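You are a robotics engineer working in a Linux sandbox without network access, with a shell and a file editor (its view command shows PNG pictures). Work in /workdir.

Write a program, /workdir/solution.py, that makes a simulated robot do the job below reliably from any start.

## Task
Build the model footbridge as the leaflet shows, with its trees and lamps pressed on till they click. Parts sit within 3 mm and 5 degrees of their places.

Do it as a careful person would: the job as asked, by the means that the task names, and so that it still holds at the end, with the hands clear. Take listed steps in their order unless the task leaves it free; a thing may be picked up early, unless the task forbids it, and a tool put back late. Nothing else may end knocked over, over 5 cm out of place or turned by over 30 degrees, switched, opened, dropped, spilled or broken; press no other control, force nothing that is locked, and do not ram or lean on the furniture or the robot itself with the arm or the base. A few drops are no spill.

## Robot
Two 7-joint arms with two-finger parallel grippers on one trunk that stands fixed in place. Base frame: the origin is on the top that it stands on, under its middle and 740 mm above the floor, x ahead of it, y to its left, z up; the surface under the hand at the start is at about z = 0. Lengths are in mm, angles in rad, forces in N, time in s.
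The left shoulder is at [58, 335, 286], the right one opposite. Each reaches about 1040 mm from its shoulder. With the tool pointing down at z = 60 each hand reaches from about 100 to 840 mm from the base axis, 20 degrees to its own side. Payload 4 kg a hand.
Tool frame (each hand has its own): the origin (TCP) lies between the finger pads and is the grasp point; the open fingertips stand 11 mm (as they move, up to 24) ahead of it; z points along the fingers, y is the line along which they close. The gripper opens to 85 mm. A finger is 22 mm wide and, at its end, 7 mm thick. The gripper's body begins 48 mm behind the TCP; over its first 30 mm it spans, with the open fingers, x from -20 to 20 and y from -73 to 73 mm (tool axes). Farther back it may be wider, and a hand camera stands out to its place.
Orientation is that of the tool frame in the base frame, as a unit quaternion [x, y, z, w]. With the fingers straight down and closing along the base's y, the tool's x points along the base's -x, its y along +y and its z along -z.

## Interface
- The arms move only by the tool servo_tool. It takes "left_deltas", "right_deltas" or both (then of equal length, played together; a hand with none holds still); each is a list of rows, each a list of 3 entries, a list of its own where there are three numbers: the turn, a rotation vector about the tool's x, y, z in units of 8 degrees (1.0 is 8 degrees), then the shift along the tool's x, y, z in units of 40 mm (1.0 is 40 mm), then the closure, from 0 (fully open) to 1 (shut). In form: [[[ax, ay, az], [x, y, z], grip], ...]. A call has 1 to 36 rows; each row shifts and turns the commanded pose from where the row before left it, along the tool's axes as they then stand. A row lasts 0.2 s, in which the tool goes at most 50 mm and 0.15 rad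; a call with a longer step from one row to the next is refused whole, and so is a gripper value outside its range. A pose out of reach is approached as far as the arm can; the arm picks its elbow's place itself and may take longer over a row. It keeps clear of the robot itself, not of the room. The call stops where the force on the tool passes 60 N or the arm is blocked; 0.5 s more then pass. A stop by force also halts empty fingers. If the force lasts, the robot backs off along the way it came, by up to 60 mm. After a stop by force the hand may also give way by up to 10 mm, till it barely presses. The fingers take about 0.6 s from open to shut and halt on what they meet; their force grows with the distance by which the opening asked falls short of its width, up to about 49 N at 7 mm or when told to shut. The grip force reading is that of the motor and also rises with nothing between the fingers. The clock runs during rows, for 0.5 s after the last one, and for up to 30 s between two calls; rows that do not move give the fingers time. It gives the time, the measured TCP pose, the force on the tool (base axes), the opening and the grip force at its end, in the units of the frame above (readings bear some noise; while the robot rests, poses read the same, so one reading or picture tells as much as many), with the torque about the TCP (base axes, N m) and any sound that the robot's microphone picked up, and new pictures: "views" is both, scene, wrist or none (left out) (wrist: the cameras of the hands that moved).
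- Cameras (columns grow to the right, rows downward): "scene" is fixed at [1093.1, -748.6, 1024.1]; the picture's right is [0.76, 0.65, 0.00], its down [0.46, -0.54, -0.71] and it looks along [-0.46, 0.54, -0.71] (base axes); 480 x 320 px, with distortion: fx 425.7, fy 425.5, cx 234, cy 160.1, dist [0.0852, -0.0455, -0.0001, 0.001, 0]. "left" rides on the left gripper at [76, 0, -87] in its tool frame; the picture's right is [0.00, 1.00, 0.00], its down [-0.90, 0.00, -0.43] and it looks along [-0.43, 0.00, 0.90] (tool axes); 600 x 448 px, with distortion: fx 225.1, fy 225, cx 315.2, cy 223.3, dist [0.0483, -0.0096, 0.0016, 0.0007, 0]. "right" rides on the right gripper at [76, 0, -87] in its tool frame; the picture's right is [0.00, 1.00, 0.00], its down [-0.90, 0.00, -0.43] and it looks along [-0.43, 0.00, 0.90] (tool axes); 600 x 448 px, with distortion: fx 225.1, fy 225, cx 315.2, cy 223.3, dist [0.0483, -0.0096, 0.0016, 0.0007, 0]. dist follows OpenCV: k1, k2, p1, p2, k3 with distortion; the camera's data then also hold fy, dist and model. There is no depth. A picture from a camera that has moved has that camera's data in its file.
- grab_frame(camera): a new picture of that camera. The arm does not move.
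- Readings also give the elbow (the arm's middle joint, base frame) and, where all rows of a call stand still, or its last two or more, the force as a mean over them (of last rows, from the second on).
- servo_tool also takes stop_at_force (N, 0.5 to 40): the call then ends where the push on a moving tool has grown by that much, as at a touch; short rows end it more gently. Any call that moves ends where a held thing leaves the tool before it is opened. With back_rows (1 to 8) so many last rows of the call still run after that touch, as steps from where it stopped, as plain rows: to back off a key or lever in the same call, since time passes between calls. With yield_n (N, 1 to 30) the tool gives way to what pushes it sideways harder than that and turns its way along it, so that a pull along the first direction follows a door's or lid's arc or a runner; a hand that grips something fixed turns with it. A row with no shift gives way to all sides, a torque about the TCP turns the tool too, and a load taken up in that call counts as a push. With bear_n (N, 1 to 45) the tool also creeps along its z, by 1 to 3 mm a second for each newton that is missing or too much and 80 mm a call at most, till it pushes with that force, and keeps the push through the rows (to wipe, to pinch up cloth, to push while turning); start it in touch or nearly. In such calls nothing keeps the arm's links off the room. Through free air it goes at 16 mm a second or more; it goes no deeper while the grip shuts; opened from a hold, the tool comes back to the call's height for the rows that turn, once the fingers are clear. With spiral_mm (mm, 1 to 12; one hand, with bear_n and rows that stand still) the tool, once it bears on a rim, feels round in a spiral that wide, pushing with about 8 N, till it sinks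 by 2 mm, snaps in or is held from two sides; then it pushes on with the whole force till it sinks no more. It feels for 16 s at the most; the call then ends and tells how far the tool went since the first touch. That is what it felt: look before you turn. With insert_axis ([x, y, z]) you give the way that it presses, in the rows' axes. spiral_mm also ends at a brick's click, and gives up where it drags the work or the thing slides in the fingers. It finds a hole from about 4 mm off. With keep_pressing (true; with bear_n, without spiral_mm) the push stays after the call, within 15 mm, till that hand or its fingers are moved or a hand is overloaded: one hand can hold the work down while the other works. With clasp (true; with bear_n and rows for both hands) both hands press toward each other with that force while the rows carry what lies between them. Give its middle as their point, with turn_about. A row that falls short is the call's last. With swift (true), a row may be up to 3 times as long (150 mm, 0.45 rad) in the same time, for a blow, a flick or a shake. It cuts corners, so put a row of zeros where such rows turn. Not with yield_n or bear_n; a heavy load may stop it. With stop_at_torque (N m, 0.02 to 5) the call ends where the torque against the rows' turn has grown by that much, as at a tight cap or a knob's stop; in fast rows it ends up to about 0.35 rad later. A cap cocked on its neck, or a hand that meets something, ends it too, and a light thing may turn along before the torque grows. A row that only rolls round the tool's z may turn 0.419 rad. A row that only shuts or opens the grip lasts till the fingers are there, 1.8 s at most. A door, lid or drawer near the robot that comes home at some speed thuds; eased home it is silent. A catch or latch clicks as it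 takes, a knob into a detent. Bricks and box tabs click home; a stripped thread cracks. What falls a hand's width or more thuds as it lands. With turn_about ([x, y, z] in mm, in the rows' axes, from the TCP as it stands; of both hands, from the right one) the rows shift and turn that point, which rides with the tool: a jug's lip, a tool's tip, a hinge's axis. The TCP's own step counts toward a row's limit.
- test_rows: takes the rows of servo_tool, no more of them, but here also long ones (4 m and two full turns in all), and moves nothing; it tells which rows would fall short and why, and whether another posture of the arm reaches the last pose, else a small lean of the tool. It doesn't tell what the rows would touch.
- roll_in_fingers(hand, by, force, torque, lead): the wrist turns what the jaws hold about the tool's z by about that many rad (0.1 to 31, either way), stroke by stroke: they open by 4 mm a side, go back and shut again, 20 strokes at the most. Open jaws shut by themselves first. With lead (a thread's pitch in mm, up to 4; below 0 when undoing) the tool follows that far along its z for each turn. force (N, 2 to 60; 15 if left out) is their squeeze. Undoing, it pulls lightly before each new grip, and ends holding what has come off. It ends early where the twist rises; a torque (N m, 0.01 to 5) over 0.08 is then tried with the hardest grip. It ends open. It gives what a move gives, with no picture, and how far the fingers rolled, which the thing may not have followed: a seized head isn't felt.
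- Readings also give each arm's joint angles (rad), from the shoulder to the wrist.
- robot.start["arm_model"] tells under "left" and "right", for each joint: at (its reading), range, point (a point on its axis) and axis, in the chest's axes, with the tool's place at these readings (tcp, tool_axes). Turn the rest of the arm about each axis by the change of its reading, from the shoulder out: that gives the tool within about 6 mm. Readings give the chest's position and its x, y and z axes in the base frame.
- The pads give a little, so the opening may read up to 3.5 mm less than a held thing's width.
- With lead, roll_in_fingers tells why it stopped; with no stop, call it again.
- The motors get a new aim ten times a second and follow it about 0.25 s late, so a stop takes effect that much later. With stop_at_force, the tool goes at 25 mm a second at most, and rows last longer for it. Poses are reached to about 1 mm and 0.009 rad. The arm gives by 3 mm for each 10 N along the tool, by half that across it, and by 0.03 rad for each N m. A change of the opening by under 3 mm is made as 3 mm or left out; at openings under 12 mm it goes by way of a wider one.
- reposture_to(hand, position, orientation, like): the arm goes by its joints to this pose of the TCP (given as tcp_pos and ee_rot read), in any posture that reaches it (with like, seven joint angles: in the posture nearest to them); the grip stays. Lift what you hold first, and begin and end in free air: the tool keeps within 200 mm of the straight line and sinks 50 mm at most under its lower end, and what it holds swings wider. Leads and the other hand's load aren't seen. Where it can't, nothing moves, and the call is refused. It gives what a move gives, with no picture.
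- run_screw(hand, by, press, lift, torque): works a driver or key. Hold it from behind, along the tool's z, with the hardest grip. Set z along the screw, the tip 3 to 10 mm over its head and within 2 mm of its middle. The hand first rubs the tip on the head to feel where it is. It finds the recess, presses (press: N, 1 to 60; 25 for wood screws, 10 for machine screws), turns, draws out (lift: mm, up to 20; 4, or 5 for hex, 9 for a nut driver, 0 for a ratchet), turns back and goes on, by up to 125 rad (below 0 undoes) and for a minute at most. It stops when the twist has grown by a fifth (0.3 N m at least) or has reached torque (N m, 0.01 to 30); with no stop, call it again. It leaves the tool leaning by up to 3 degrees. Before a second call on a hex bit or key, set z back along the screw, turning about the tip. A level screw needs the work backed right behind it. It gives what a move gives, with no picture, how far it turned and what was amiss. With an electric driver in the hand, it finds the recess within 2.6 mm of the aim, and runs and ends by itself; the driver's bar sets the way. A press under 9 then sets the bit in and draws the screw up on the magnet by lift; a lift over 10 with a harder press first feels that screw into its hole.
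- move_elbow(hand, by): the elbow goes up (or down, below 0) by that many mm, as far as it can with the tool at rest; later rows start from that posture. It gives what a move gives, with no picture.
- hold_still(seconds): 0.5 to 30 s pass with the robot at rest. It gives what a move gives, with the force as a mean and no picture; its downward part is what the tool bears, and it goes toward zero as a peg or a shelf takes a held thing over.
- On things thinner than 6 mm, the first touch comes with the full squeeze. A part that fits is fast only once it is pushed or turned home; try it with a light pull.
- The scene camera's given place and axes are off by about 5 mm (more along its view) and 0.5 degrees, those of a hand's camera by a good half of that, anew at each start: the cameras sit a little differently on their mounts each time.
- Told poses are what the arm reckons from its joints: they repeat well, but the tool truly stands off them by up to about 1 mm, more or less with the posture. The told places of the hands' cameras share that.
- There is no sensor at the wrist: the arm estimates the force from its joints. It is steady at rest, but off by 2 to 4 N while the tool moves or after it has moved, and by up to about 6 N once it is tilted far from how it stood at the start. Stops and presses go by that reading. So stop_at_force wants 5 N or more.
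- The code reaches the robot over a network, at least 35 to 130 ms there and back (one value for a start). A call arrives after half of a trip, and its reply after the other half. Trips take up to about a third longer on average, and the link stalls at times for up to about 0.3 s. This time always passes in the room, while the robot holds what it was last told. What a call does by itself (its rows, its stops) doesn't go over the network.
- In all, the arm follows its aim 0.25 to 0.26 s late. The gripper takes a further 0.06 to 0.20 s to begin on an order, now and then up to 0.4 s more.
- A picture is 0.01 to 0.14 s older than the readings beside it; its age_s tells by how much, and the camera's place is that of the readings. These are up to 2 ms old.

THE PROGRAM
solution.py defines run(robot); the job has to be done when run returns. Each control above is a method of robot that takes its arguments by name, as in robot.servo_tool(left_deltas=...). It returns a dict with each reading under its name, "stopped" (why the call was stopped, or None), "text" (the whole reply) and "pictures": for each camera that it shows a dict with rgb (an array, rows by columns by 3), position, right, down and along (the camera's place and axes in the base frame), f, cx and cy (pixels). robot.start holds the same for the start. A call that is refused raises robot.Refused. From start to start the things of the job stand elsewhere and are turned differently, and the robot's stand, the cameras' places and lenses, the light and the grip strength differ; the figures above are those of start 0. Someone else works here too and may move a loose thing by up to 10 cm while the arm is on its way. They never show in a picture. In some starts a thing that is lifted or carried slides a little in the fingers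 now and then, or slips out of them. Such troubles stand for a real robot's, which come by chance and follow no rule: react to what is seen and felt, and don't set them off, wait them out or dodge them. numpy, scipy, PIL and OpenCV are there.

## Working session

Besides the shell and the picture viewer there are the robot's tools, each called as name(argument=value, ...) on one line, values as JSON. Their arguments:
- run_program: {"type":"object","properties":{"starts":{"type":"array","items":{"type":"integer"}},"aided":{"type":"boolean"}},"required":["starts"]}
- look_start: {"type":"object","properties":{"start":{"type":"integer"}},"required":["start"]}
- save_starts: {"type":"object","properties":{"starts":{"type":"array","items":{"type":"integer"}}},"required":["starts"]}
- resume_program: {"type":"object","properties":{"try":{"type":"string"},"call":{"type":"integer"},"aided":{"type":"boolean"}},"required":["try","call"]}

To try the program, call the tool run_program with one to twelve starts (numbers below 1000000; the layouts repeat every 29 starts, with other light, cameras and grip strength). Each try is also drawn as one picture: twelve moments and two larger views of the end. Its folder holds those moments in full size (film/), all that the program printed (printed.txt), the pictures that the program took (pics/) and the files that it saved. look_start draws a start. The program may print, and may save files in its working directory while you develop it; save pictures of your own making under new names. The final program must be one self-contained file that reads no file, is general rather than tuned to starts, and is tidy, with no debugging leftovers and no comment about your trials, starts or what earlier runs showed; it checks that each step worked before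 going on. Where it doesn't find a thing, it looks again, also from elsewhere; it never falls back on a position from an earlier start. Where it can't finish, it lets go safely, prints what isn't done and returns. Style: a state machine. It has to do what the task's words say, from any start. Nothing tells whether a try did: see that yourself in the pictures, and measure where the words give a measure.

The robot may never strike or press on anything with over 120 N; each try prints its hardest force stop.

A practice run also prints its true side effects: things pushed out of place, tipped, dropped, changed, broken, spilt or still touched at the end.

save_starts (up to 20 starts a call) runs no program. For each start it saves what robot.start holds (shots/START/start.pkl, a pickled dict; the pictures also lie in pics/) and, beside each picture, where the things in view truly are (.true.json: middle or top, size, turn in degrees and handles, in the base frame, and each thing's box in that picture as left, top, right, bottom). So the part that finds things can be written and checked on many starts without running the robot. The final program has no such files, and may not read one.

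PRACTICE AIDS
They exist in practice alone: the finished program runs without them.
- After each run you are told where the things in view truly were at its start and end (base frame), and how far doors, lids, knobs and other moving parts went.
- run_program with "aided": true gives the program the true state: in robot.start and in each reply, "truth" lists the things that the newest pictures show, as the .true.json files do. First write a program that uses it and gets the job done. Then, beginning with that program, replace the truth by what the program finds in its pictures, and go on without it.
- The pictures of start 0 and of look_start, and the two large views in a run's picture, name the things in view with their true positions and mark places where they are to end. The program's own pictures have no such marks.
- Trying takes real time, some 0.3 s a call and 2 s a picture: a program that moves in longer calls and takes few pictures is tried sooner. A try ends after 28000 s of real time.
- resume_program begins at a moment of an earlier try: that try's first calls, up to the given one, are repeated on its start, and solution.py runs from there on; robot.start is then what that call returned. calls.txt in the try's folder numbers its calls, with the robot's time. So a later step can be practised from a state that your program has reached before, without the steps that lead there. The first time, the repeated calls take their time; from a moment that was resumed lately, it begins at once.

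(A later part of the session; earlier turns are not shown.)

View /workdir/pics/a.png

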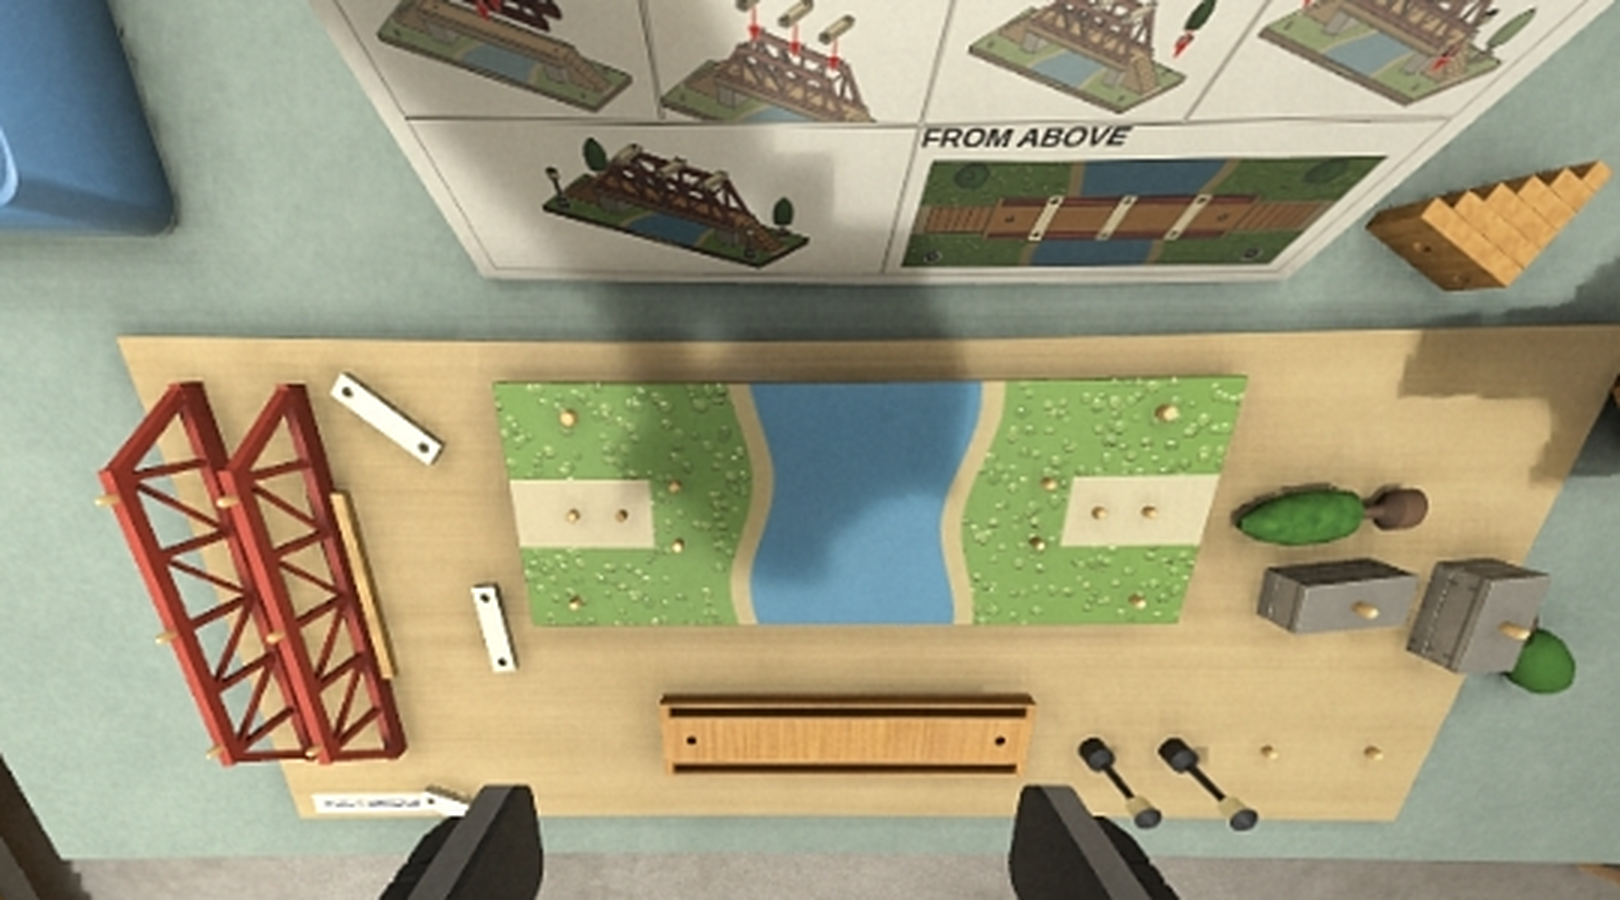

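View /workdir/pics/b.png

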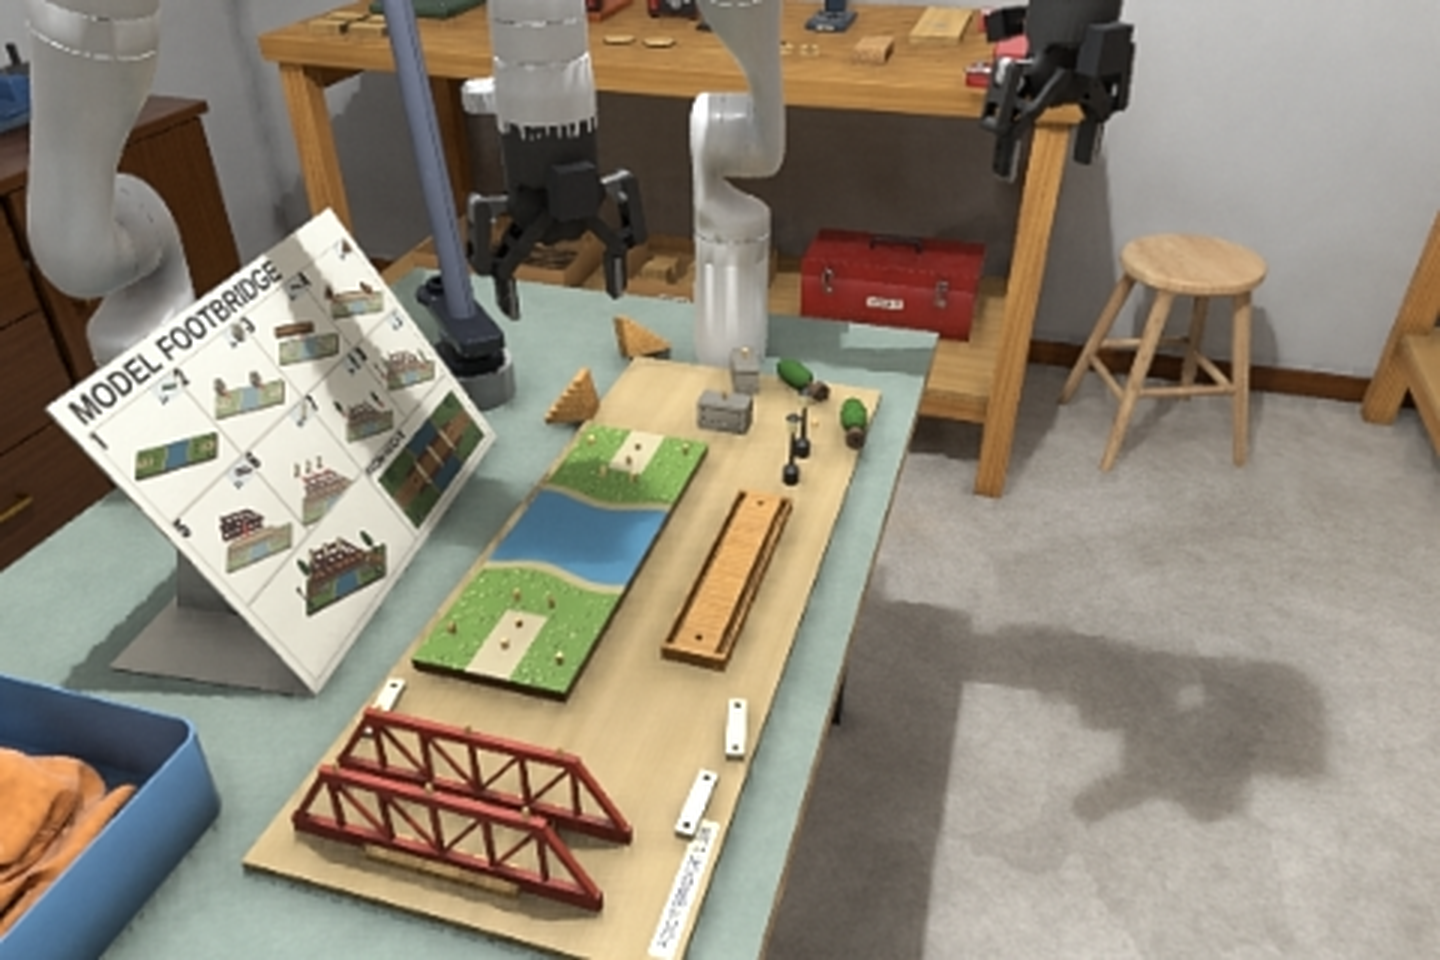

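```bash
mkdir -p /workdir/dev; cd /workdir; cat > dev/lib0.py <<'E'
import numpy as np, cv2, pickle, time
from scipy.spatial.transform import Rotation as Rot
np.set_printoptions(precision=2, suppress=True, linewidth=160)
DOWN=np.diag([-1.,1,-1])
def rz(a): return Rot.from_euler('z',a,degrees=True).as_matrix()
def ry(a): return Rot.from_euler('y',a,degrees=True).as_matrix()
def rx(a): return Rot.from_euler('x',a,degrees=True).as_matrix()
class B:
    def __init__(s,robot):
        s.r=robot; s.last=robot.start; s.g={'left':0.,'right':0.}; s.n=0; s.log=[]
    def pose(s,h):
        return np.array(s.last[h+'_tcp_pos'],float),Rot.from_quat(s.last[h+'_ee_rot']).as_matrix()
    def rows(s,h,way,grip=None,step=45,ang=0.14):
        p,R=s.pose(h); rows=[]; g=s.g[h] if grip is None else grip
        for P,Q in way:
            P=np.array(P,float)
            rv=Rot.from_matrix(R.T@Q).as_rotvec()
            n=max(1,int(np.ceil(max(np.linalg.norm(P-p)/step,np.linalg.norm(rv)/ang))))
            d=(P-p)/n; dR=Rot.from_rotvec(rv/n).as_matrix()
            for i in range(n):
                rows.append([list(rv/n/np.radians(8)),list(R.T@d/40),g]); R=R@dR
            p=P
        return rows
    def go(s,h,way,grip=None,step=45,ang=0.14,views='none',**kw):
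        rows=s.rows(h,way,grip,step,ang)
        if grip is not None: s.g[h]=grip
        for i in range(0,len(rows),36):
            k=dict(kw)
            if i+36>=len(rows) and views!='none': k['views']=views
            s.last=s.r.servo_tool(**{h+'_deltas':rows[i:i+36]},**k)
            if s.last['stopped']: print('STOP',s.last['stopped']); break
        p,R=s.pose(h)
        print(h,'t',s.last['t'],'at',p,'err',p-np.array(way[-1][0]),np.degrees(Rot.from_matrix(R@way[-1][1].T).as_rotvec()),'q',np.array(s.last[h+'_joint angles']),'F',s.last[h+'_ft_force'],'w',s.last[h+'_width'])
        return s.last
    def snap(s,cam,name):
        r=s.r.grab_frame(camera=cam)
        pic=r['pictures'][cam]
        d=dict(pic=pic,read={k:v for k,v in r.items() if k!='pictures'},last={k:v for k,v in s.last.items() if k not in('pictures','arm_model')})
        pickle.dump(d,open(name+'.pkl','wb'))
        return pic
E
cat > dev/e1.py <<'E'
def run(robot):
    b=B(robot)
    print(robot.start.keys())
    b.go('left',[([405,350,330],DOWN)])
    h='right'
    b.go(h,[([500,-100,330],rz(-90)@DOWN),([450,-60,300],rz(-180)@DOWN)])
    r=robot.grab_frame(camera=h); print(r.keys(), r['text'])
    b.snap(h,'v0')
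    for i,(y,z,x) in enumerate([(-60,230,400),(-160,230,340),(40,230,340),(-160,150,390),(40,150,390)]):
        b.go(h,[([x,y,z],ry(25)@rz(-180)@DOWN)])
        b.snap(h,'leaf%d'%i)
    print(b.last['text'])
    b.go(h,[([500,-60,200],rz(-180)@DOWN)])
    for i,(x,y,z) in enumerate([(440,-200,100),(440,-70,100),(440,60,100),(600,-70,100),(600,100,150),(500,-400,170),(400,-334,70)]):
        b.go(h,[([x,y,200],rz(-180)@DOWN),([x,y,z],rz(-180)@DOWN)])
        b.snap(h,'top%d'%i)
        b.go(h,[([x,y,200],rz(-180)@DOWN)])
    b.go(h,[([450,-300,300],rz(-180)@DOWN)])
    h='left'
    b.go(h,[([450,300,250],rz(90)@DOWN),([450,300,200],rz(180)@DOWN)])
    for i,(x,y,z) in enumerate([(470,250,170),(460,200,110),(399,366,110),(311,221,110),(550,354,100),(620,130,140)]):
        b.go(h,[([x,y,200],rz(180)@DOWN),([x,y,z],rz(180)@DOWN)])
        b.snap(h,'l%d'%i)
        b.go(h,[([x,y,200],rz(180)@DOWN)])
E
cat dev/lib0.py dev/e1.py > solution.py
```

```text
(no output)
```

run_program(starts=[0], aided=true)

```text
start 0: the program ran to its end; ended at 73 s after 56 calls; force stops 0; side effects: none; picture: runs/003_start0/film.png
truly, at the start (base frame, mm): bridge baseboard middle [455.0, -70.0, 25.0], turned 90.0 degrees; bridge deck middle [610.0, -70.0, 20.0], turned 90.0 degrees; bridge pier middle [506.0, 213.0, 36.0], turned -174.0 degrees; bridge stair middle [311.0, 221.0, 17.0], turned 60.0 degrees; bridge truss middle [505.0, -380.0, 55.0], turned -180.0 degrees; bridge pier middle [519.0, 297.0, 36.0], turned 95.0 degrees; bridge stair middle [399.0, 366.0, 31.0], turned 45.0 degrees; bridge truss middle [505.0, -435.0, 55.0], turned -180.0 degrees; cross beam middle [673.0, -346.0, 17.0], turned -24.0 degrees; cross beam middle [405.0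, -334.0, 17.0], turned 140.0 degrees; cross beam middle [531.0, -298.0, 17.0], turned 94.0 degrees; model street lamp middle [625.0, 105.0, 54.0], turned 90.0 degrees; model tree middle [459.0, 194.0, 27.0], turned 166.0 degrees; model street lamp middle [625.0, 160.0, 54.0], turned 90.0 degrees; model tree middle [550.0, 354.0, 17.0], turned 95.0 degrees; bridge leaflet middle [242.0, -61.0, 133.0], turned 89.0 degrees
truly, at the end (base frame, mm): bridge baseboard middle [455.0, -70.0, 25.0], turned 90.0 degrees; bridge deck middle [610.0, -70.0, 20.0], turned 90.0 degrees; bridge pier middle [506.0, 213.0, 36.0], turned -174.0 degrees; bridge stair middle [311.0, 221.0, 17.0], turned 60.0 degrees; bridge truss middle [507.0, -377.0, 55.0], turned -180.0 degrees; bridge pier middle [519.0, 297.0, 36.0], turned 95.0 degrees; bridge stair middle [398.0, 366.0, 30.0], turned 46.0 degrees; bridge truss middle [505.0, -435.0, 55.0], turned -180.0 degrees; cross beam middle [673.0, -346.0, 17.0], turned -24.0 degrees; cross beam middle [405.0, -334.0, 17.0], turned 140.0 degrees; cross beam middle [531.0, -298.0, 17.0], turned 94.0 degrees; model street lamp middle [625.0, 105.0, 54.0], turned 90.0 degrees; model tree middle [457.0, 193.0, 27.0], turned -175.0 degrees; model street lamp middle [625.0, 160.0, 54.0], turned 90.0 degrees; model tree middle [550.0, 354.0, 17.0], turned 95.0 degrees; bridge project board middle [525.0, -70.0, 11.0], turned 90.0 degrees
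200.2] err [0.2 0.3 0.2] [-0.23 -0.34 -0.  ] q [ 0.01  0.43  0.24  1.69 -0.11  1.04  0.27] F [-0.6, -0.3, -2.2] w 85.3
right t 44.0 at [ 399.2 -333.6   70.7] err [-0.8  0.4  0.7] [ 0.34  0.34 -0.23] q [ 0.1   0.48  0.15  2.18 -0.16  0.49  0.18] F [-1.1, -0.9, 1.0] w 85.3
right t 45.2 at [ 400.1 -333.8  199.9] err [ 0.1  0.2 -0.1] [-0.11 -0.    0.34] q [ 0.2   0.21  0.25  2.01 -0.06  0.93  0.09] F [-0.5, 0.6, -0.8] w 85.3
right t 46.4 at [ 450.3 -299.5  300.4] err [0.3 0.5 0.4] [-0.    0.11 -0.  ] q [ 0.26  0.21  0.23  1.64 -0.05  1.29 -0.02] F [-0.6, -0.9, -0.3] w 85.3
left t 52.5 at [449.8 301.2 200.1] err [-0.2  1.2  0.1] [-0.11  0.    0.11] q [-0.1   0.33 -0.22  1.84  0.08  0.98 -0.15] F [-0.5, -1.3, -1.5] w 85.3
left t 53.9 at [470.  249.2 169.3] err [ 0.  -0.8 -0.7] [-0.11  0.11  0.  ] q [ 0.03  0.43 -0.22  1.81  0.11  0.92 -0.3 ] F [-0.9, -0.7, -0.3] w 85.3
left t 54.7 at [469.5 250.4 200.4] err [-0.5  0.4  0.4] [ 0.23 -0.34  0.11] q [ 0.03  0.38 -0.22  1.77  0.1   1.   -0.29] F [-0.8, -0.9, -0.5] w 85.3
left t 56.2 at [459.3 199.9 109.9] err [-0.7 -0.1 -0.1] [-0.11  0.23 -0.34] q [ 0.14  0.53 -0.23  1.88  0.17  0.75 -0.46] F [0.5, -0.8, -0.5] w 85.3
left t 57.6 at [460.6 200.  200.2] err [0.6 0.  0.2] [ 0.11 -0.11  0.11] q [ 0.13  0.39 -0.26  1.75  0.12  1.01 -0.43] F [0.6, 0.3, -0.9] w 85.3
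left t 59.4 at [398.7 366.2 109.5] err [-0.3  0.2 -0.5] [0.   0.11 0.11] q [-0.23  0.39 -0.15  2.13  0.1   0.62  0.01] F [-1.4, -1.1, -0.6] w 85.3
left t 60.8 at [398.8 365.7 200.6] err [-0.2 -0.3  0.6] [ 0.11 -0.11  0.11] q [-0.25  0.22 -0.17  2.    0.05  0.93  0.05] F [0.3, -0.6, 0.3] w 85.3
left t 63.4 at [310.7 221.6 110.2] err [-0.3  0.6  0.2] [-0.11  0.   -0.34] q [ 0.12  0.3  -0.35  2.33  0.19  0.54 -0.61] F [0.0, -1.2, -0.7] w 85.3
left t 64.4 at [310.8 221.2 199.7] err [-0.2  0.2 -0.3] [0.   0.   0.11] q [ 0.03  0.08 -0.4   2.17  0.04  0.9  -0.46] F [1.0, -0.4, -1.0] w 85.3
left t 67.7 at [550.7 353.2  99.6] err [ 0.7 -0.8 -0.4] [0.   0.23 0.11] q [-0.17  0.67 -0.19  1.64  0.16  0.85 -0.09] F [0.0, 0.6, 0.3] w 85.3
left t 69.2 at [549.3 353.5 200.5] err [-0.7 -0.5  0.5] [-0.   -0.23  0.11] q [-0.21  0.53 -0.24  1.51  0.14  1.11 -0.07] F [0.3, -0.3, -0.1] w 85.3
left t 71.5 at [618.8 130.1 139.9] err [-1.2  0.1 -0.1] [ 0.    0.   -0.34] q [ 0.24  0.83 -0.21  1.16  0.17  1.17 -0.45] F [0.8, -0.8, -0.6] w 85.3
left t 73.3 at [619.8 130.2 199.1] err [-0.2  0.2 -0.9] [ 0.    0.   -0.34] q [ 0.24  0.78 -0.21  1.06  0.15  1.32 -0.43] F [1.0, -0.7, 0.5] w 85.3
```

```bash
cd /workdir; ls runs/003_start0 runs/003_start0/*/; head -c 5000 runs/003_start0/printed.txt; cat > dev/mont.py <<'E'
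import sys,pickle,numpy as np,cv2
# mont.py out cols scale files...
out,cols,sc=sys.argv[1],int(sys.argv[2]),float(sys.argv[3])
ims=[]
for f in sys.argv[4:]:
    crop=None
    if ':' in f: f,c=f.split(':'); crop=list(map(int,c.split(',')))
    im=pickle.load(open(f,'rb'))['pic']['rgb'][:,:,::-1] if f.endswith('pkl') else cv2.imread(f)
    if crop: im=im[crop[1]:crop[3],crop[0]:crop[2]]
    im=cv2.resize(np.ascontiguousarray(im),None,fx=sc,fy=sc,interpolation=cv2.INTER_CUBIC)
    cv2.putText(im,f.split('/')[-1],(3,14),0,0.5,(255,0,255),1)
    ims.append(im)
h=max(i.shape[0] for i in ims);w=max(i.shape[1] for i in ims)
rows=(len(ims)+cols-1)//cols
W=np.zeros((rows*h,cols*w,3),np.uint8)
for k,i in enumerate(ims): W[k//cols*h:k//cols*h+i.shape[0],k%cols*w:k%cols*w+i.shape[1]]=i
cv2.imwrite(out,W)
E
R=runs/003_start0; python3 dev/mont.py pics/a.png 2 1.6 $R/leaf1.pkl $R/leaf2.pkl $R/leaf3.pkl $R/leaf4.pkl
```

```text
runs/003_start0:
calls.txt
film
film.png
l0.pkl
l1.pkl
l2.pkl
l3.pkl
l4.pkl
l5.pkl
leaf0.pkl
leaf1.pkl
leaf2.pkl
leaf3.pkl
leaf4.pkl
pics
printed.txt
solution.py
top0.pkl
top1.pkl
top2.pkl
top3.pkl
top4.pkl
top5.pkl
top6.pkl
v0.pkl

runs/003_start0/film/:
00_0s.png
01_8s.png
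02_13s.png
03_20s.png
04_27s.png
05_33s.png
06_46s.png
07_53s.png
08_58s.png
09_63s.png
10_69s.png
11_73s.png

runs/003_start0/pics/:
000_left.json
000_left.png
000_right.json
000_right.png
000_scene.json
000_scene.png
004_right.json
004_right.png
005_right.json
005_right.png
007_right.json
007_right.png
009_right.json
009_right.png
012_right.json
012_right.png
014_right.json
014_right.png
016_right.json
016_right.png
020_right.json
020_right.png
024_right.json
024_right.png
027_right.json
027_right.png
031_right.json
031_right.png
034_right.json
034_right.png
038_right.json
038_right.png
041_right.json
041_right.png
048_left.json
048_left.png
051_left.json
051_left.png
055_left.json
055_left.png
059_left.json
059_left.png
062_left.json
062_left.png
066_left.json
066_left.png
dict_keys(['stopped', 'text', 't', 'left_tcp_pos', 'left_ee_rot', 'left_ft_force', 'left_torque', 'left_width', 'left_gripper_force', 'left_joint angles', 'left_elbow', 'right_tcp_pos', 'right_ee_rot', 'right_ft_force', 'right_torque', 'right_width', 'right_gripper_force', 'right_joint angles', 'right_elbow', 'chest position', 'chest axes', 'truth', 'pictures', 'arm_model'])
left t 2.1 at [405.2 349.4 330.1] err [ 0.2 -0.6  0.1] [0. 0. 0.] q [-0.82  0.17 -0.89  1.67  0.13  1.37  3.05] F [0.5, -1.1, 0.2] w 85.3
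right t 7.5 at [449.9 -59.8 300.3] err [-0.1  0.2  0.3] [ 0.23  0.   -0.  ] q [ 0.7   0.4   0.15  1.37 -0.07  1.37 -0.55] F [0.5, 0.2, 1.3] w 85.3
dict_keys(['stopped', 'text', 'taken', 'truth', 'pictures']) taken
right t 9.1 at [399.5 -60.7 229.6] err [-0.5 -0.7 -0.4] [-0.31 -0.04  0.19] q [ 0.59  0.64  0.13  1.31 -0.27  1.6  -0.43] F [-0.9, 0.8, 1.4] w 85.3
right t 10.5 at [ 340.1 -159.9  228.9] err [ 0.1  0.1 -1.1] [-0.05 -0.04 -0.22] q [ 0.49  0.42  0.15  1.68 -0.21  1.46 -0.28] F [0.5, 0.8, 1.4] w 85.3
right t 12.9 at [340.3  39.6 230.9] err [ 0.3 -0.4  0.9] [-0.05 -0.04 -0.22] q [ 0.76  0.66  0.06  1.26 -0.31  1.56 -0.65] F [-0.2, -0.5, 1.7] w 85.3
right t 15.3 at [ 390.9 -157.9  150.1] err [0.9 2.1 0.1] [ 0.11  0.07 -0.02] q [ 0.44  0.63  0.14  1.62 -0.22  1.33 -0.21] F [-2.1, -1.1, 1.4] w 85.3
right t 17.8 at [389.   38.6 150.5] err [-1.  -1.4  0.5] [ 0.16 -0.04  0.2 ] q [ 0.71  0.82  0.07  1.22 -0.31  1.47 -0.56] F [-0.5, -0.5, 1.3] w 85.3
t: 17.8
left_tcp_pos: [405.2, 349.5, 330.1]
left_ee_rot: [0.0, 1.0, 0.0, 0.0]
left_ft_force: [0.6, -0.9, -0.2]
left_torque: [-0.01, 0.2, -0.06]
left_width: 85.3
left_gripper_force: 0.1
left_joint angles: [-0.819, 0.168, -0.887, 1.667, 0.133, 1.37, 3.054]
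left_elbow: [98.9, 382.8, 702.0]
right_tcp_pos: [389.0, 38.6, 150.5]
right_ee_rot: [0.976, 0.002, -0.216, -0.001]
right_ft_force: [-0.5, -0.5, 1.3]
right_torque: [-0.06, -0.24, -0.37]
right_width: 85.3
right_gripper_force: 0.1
right_joint angles: [0.709, 0.82, 0.07, 1.216, -0.312, 1.468, -0.557]
right_elbow: [298.1, -133.9, 572.1]
right joints allow a turn about the tool's z of: [2.967, -4.538]
chest position: [-0.1, 0.1, 285.9]
chest axes: [[1.0, 0.0, 0.0], [0.0, 1.0, 0.0], [0.0, 0.0, 1.0]]
right t 20.0 at [499.3 -58.4 198.9] err [-0.7  1.6 -1.1] [-0.    0.23  0.11] q [ 0.68  0.58  0.22  1.42 -0.13  1.16 -0.44] F [-1.2, -1.0, -0.7] w 85.3
right t 22.7 at [ 440.8 -200.1  100.4] err [ 0.8 -0.1  0.4] [-0.23 -0.23  0.23] q [ 0.47  0.51  0.2   1.96 -0.14  0.69 -0.18] F [-1.4, -0.1, -0.1] w 85.3
right t 24.8 at [ 440.4 -201.1  199.5] err [ 0.4 -1.1 -0.5] [ 0.34 -0.11 -0.46] q [ 0.49  0.34  0.22  1.83 -0.09  0.98 -0.23] F [-0.9, -0.1, 0.4] w 85.3
right t 26.7 at [438.8 -70.1 100. ] err [-1.2 -0.1  0. ] [-0.23  0.46  0.11] q [ 0.71  0.61  0.17  1.76 -0.14  0.8  -0.47] F [-1.5, 0.9, 2.1] w 85.3
right t 27.9 at [439.7 -70.7 200.2] err [-0.3 -0.7  0.2] [ 0.23 -0.11 -0.  ] q [ 0.72  0.45  0.19  1.63 -0.1   1.06 -0.51] F [0.3, 0.2, -0.6] w 85.3
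right t 29.7 at [439.7  60.4  98.9] err [-0.3  0.4 -1.1] [-0.23 -0.23 -0.  ] q [ 0.9   0.76  0.17  1.44 -0.14  0.95 -0.69] F [-0.4, -0.9, 0.2] w 85.3
right t 31.2 at [440.8  59.7 200.7] err [ 0.8 -0.3  0.7] [ 0.11  0.23 -0.  ] q [ 0.89  0.64  0.18  1.3  -0.12  1.21 -0.71] F [-1.1, -0.2, 0.3] w 85.3
right t 33.3 at [600.7 -70.  100.2] err [0.7 0.  0.2] [ 0.   -0.23  0.11] q [ 0.53  0.87  0.16  1.19 -0.14  1.09 -0.35] F [-1.5, 1.3, 1.6] w 85.3
right t 34.6 at [599.3 -70.4 199.8] err [-0.7 -0.4 -0.2] [ 0.   -0.23  0.11] q [ 0.54  0.77  0.2   1.06 -0.14  1.32 -0.36] F [-0.6, 0.5, -0.5] w 85.3
right t 36.6 at [599.9 100.8 150.5] err [-0.1  0.8  0.5] [-0.11  0.46 -0.11] q [ 0.71  1.12  0.19  0.48 -0.17  1.55 -0.62] F [-1.1, -0.1, 1.1] w 85.3
right t 37.6 at [600.5 100.1 198.5] err [ 0.5  0.1 -1.5] [ 0.23  0.11 -0.11] q [ 0.7   1.12  0.18  0.33 -0.17  1.7  -0.64] F [-0.6, 1.1, 0.1] w 85.3
right t 41.2 at [ 500.5 -401.2  172. ] err [ 0.5 -1.2  2. ] [-0.11 -0.23 -0.11] q [ 0.    0.47  0.24  1.73 -0.13  0.96  0.28] F [-1.3, -0.8, 1.6] w 85.3
right t 42.0 at [ 500.2 -399.7  200.2] err [0.2 0.3 0.2] [-0.23 -0.34 -0.  ] q [ 0.01  0.43  0.24  1.69 -0.11  1.04  0.27] F [-0.6, -0.3, -2.2] w 85.3
right t 44.0 at [ 399.2 -333.6   70.7] err [-0.8  0.4  0.7] [ 0.34  0.34 -0.23] q [ 0.1   0.48  0.15  2.18 -0.16  0.49  0.18] F [-1.1, -0.9, 1.0] w 85.3
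right t 45.2 at [ 400.1 -333.8  199.9] err [ 0.1  0.2 -0.1] [-0.11 -0.    0.34] q [ 0.2   0.21  0.25  2.01 -0.06  0.93  0.09] F [-0.5, 0.6, -0.8] w 85.3
right t 46.4 at [ 450.3 -299.5  300.4] err [0.3 0.5 0.4] [-0.    0.11 -0.  ] q [ 0.26  0.21  0.23  1.64 -0.05  1.29 -0.02] F [-0.6, -0.9, -0.3] w 85.3
left t 52.5 at [449.8 301.2 200.1] err [-0.2  1.2  0.1] [-0.11  0.    0.11] q [-0.1   0.33 -0.22  1.84  0.08  0.98 -0.15] F [-0.5, -1.3, -1.5] w 85.3
left t 53.9 at [470.  249.2 169.3] err [ 0.  -0.8 -0.7] [-0.11  0.11  0.  ] q [ 0.03  0.43 -0.22  1.81  0.11  0.92 -0.3 ] F [-0.9, -0.7, -0.3] w 85.3
left t 54.7 at [469.5 250.4 200.4] err [-0.5  0.4  0.4] [
```

View /workdir/pics/a.png

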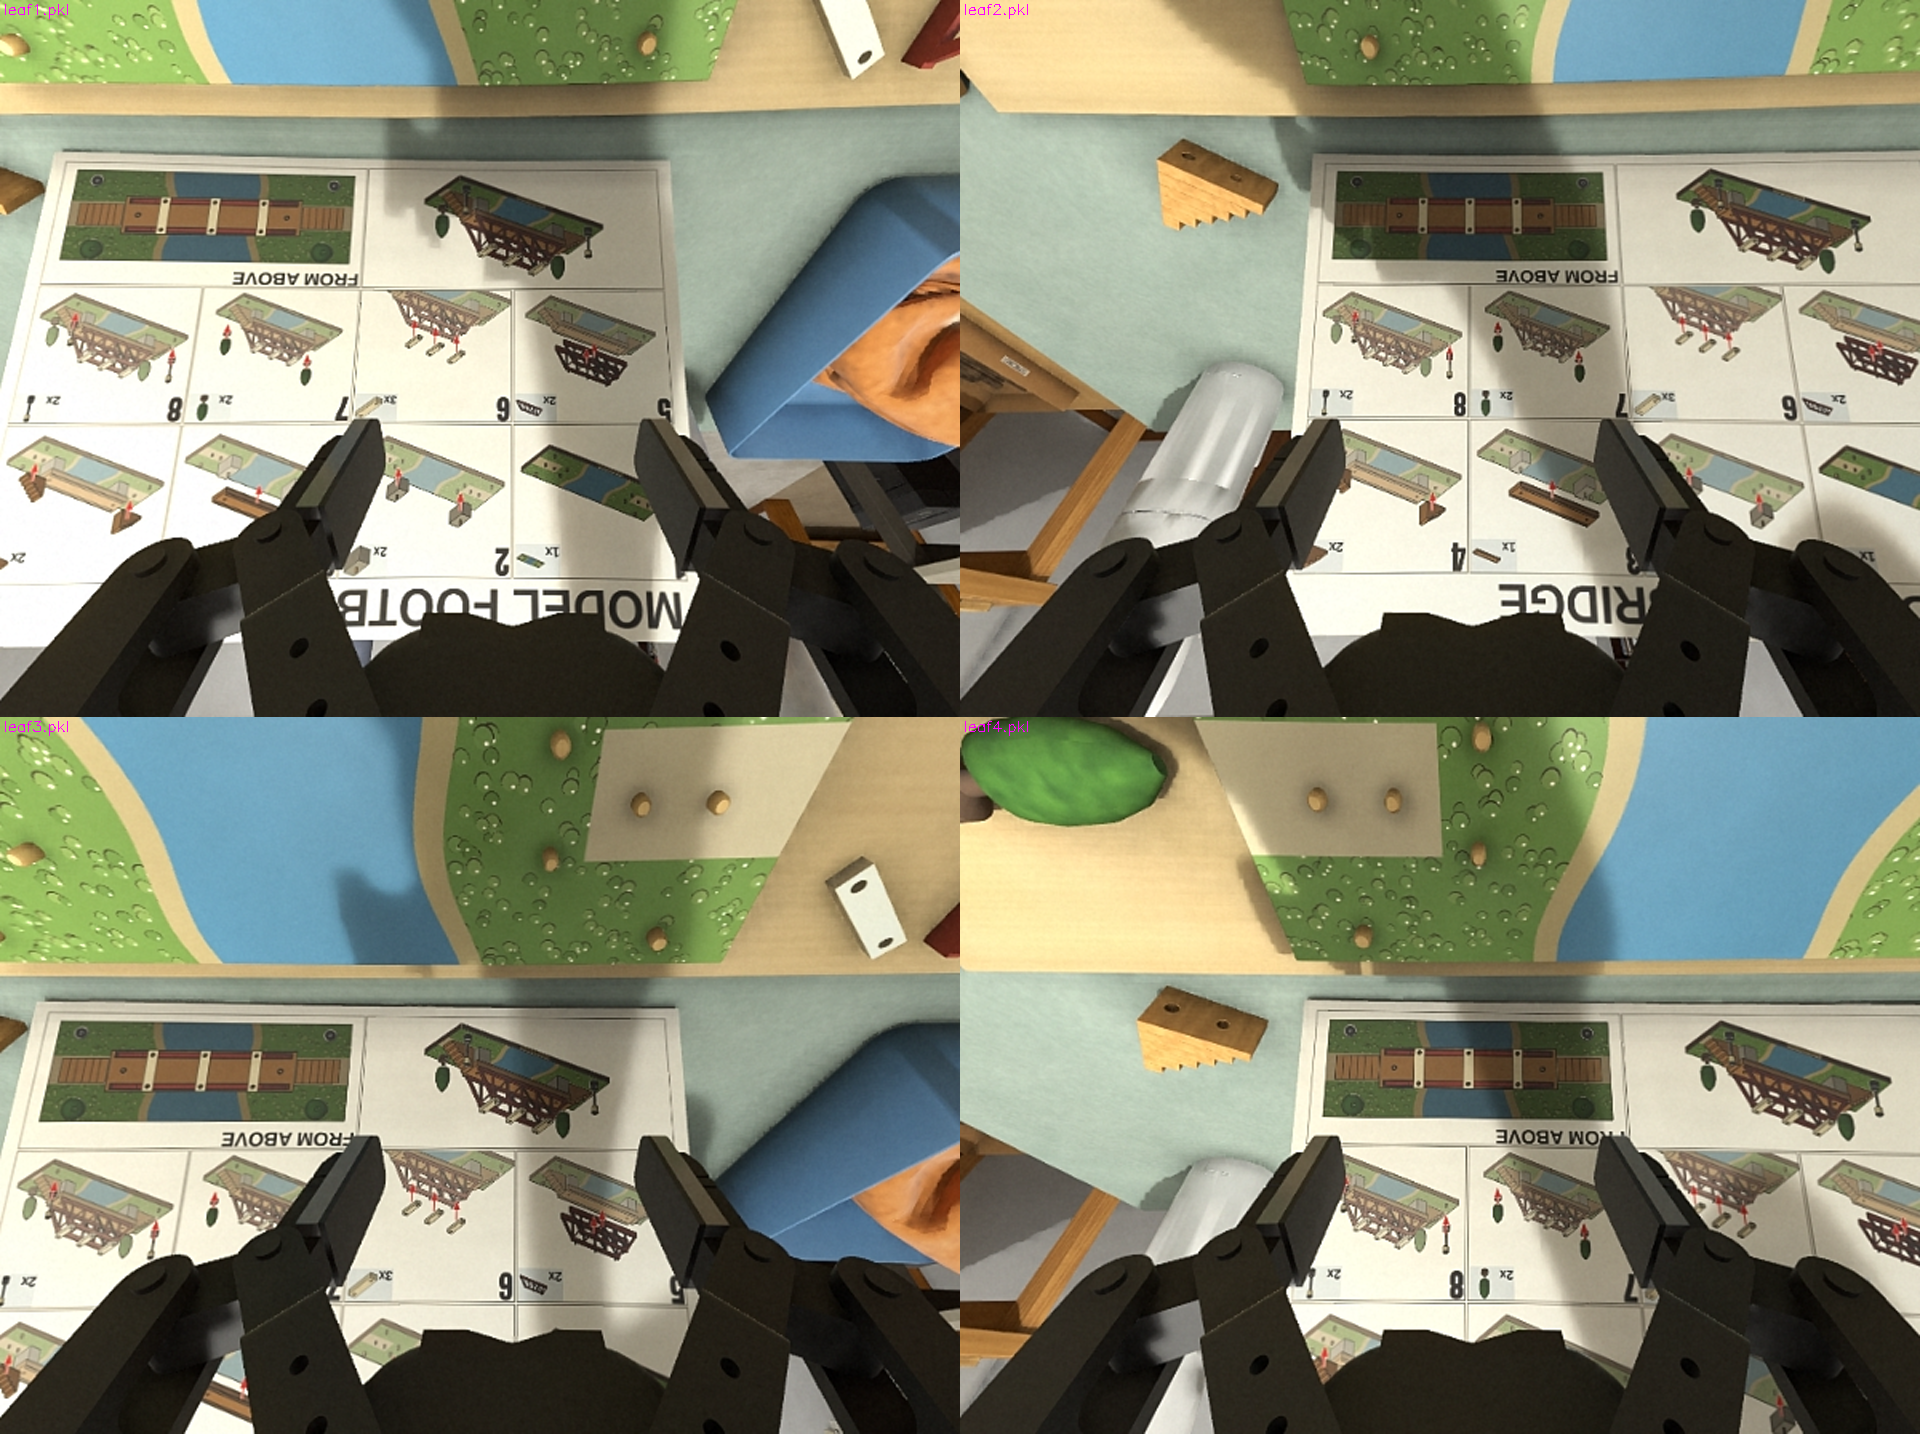

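```bash
cd /workdir; R=runs/003_start0; python3 dev/mont.py pics/a.png 2 1.6 $R/top0.pkl $R/top2.pkl $R/top3.pkl $R/top5.pkl;  python3 dev/mont.py pics/b.png 2 1.6 $R/l1.pkl $R/l2.pkl $R/l4.pkl $R/l5.pkl
```

```text
(no output)
```

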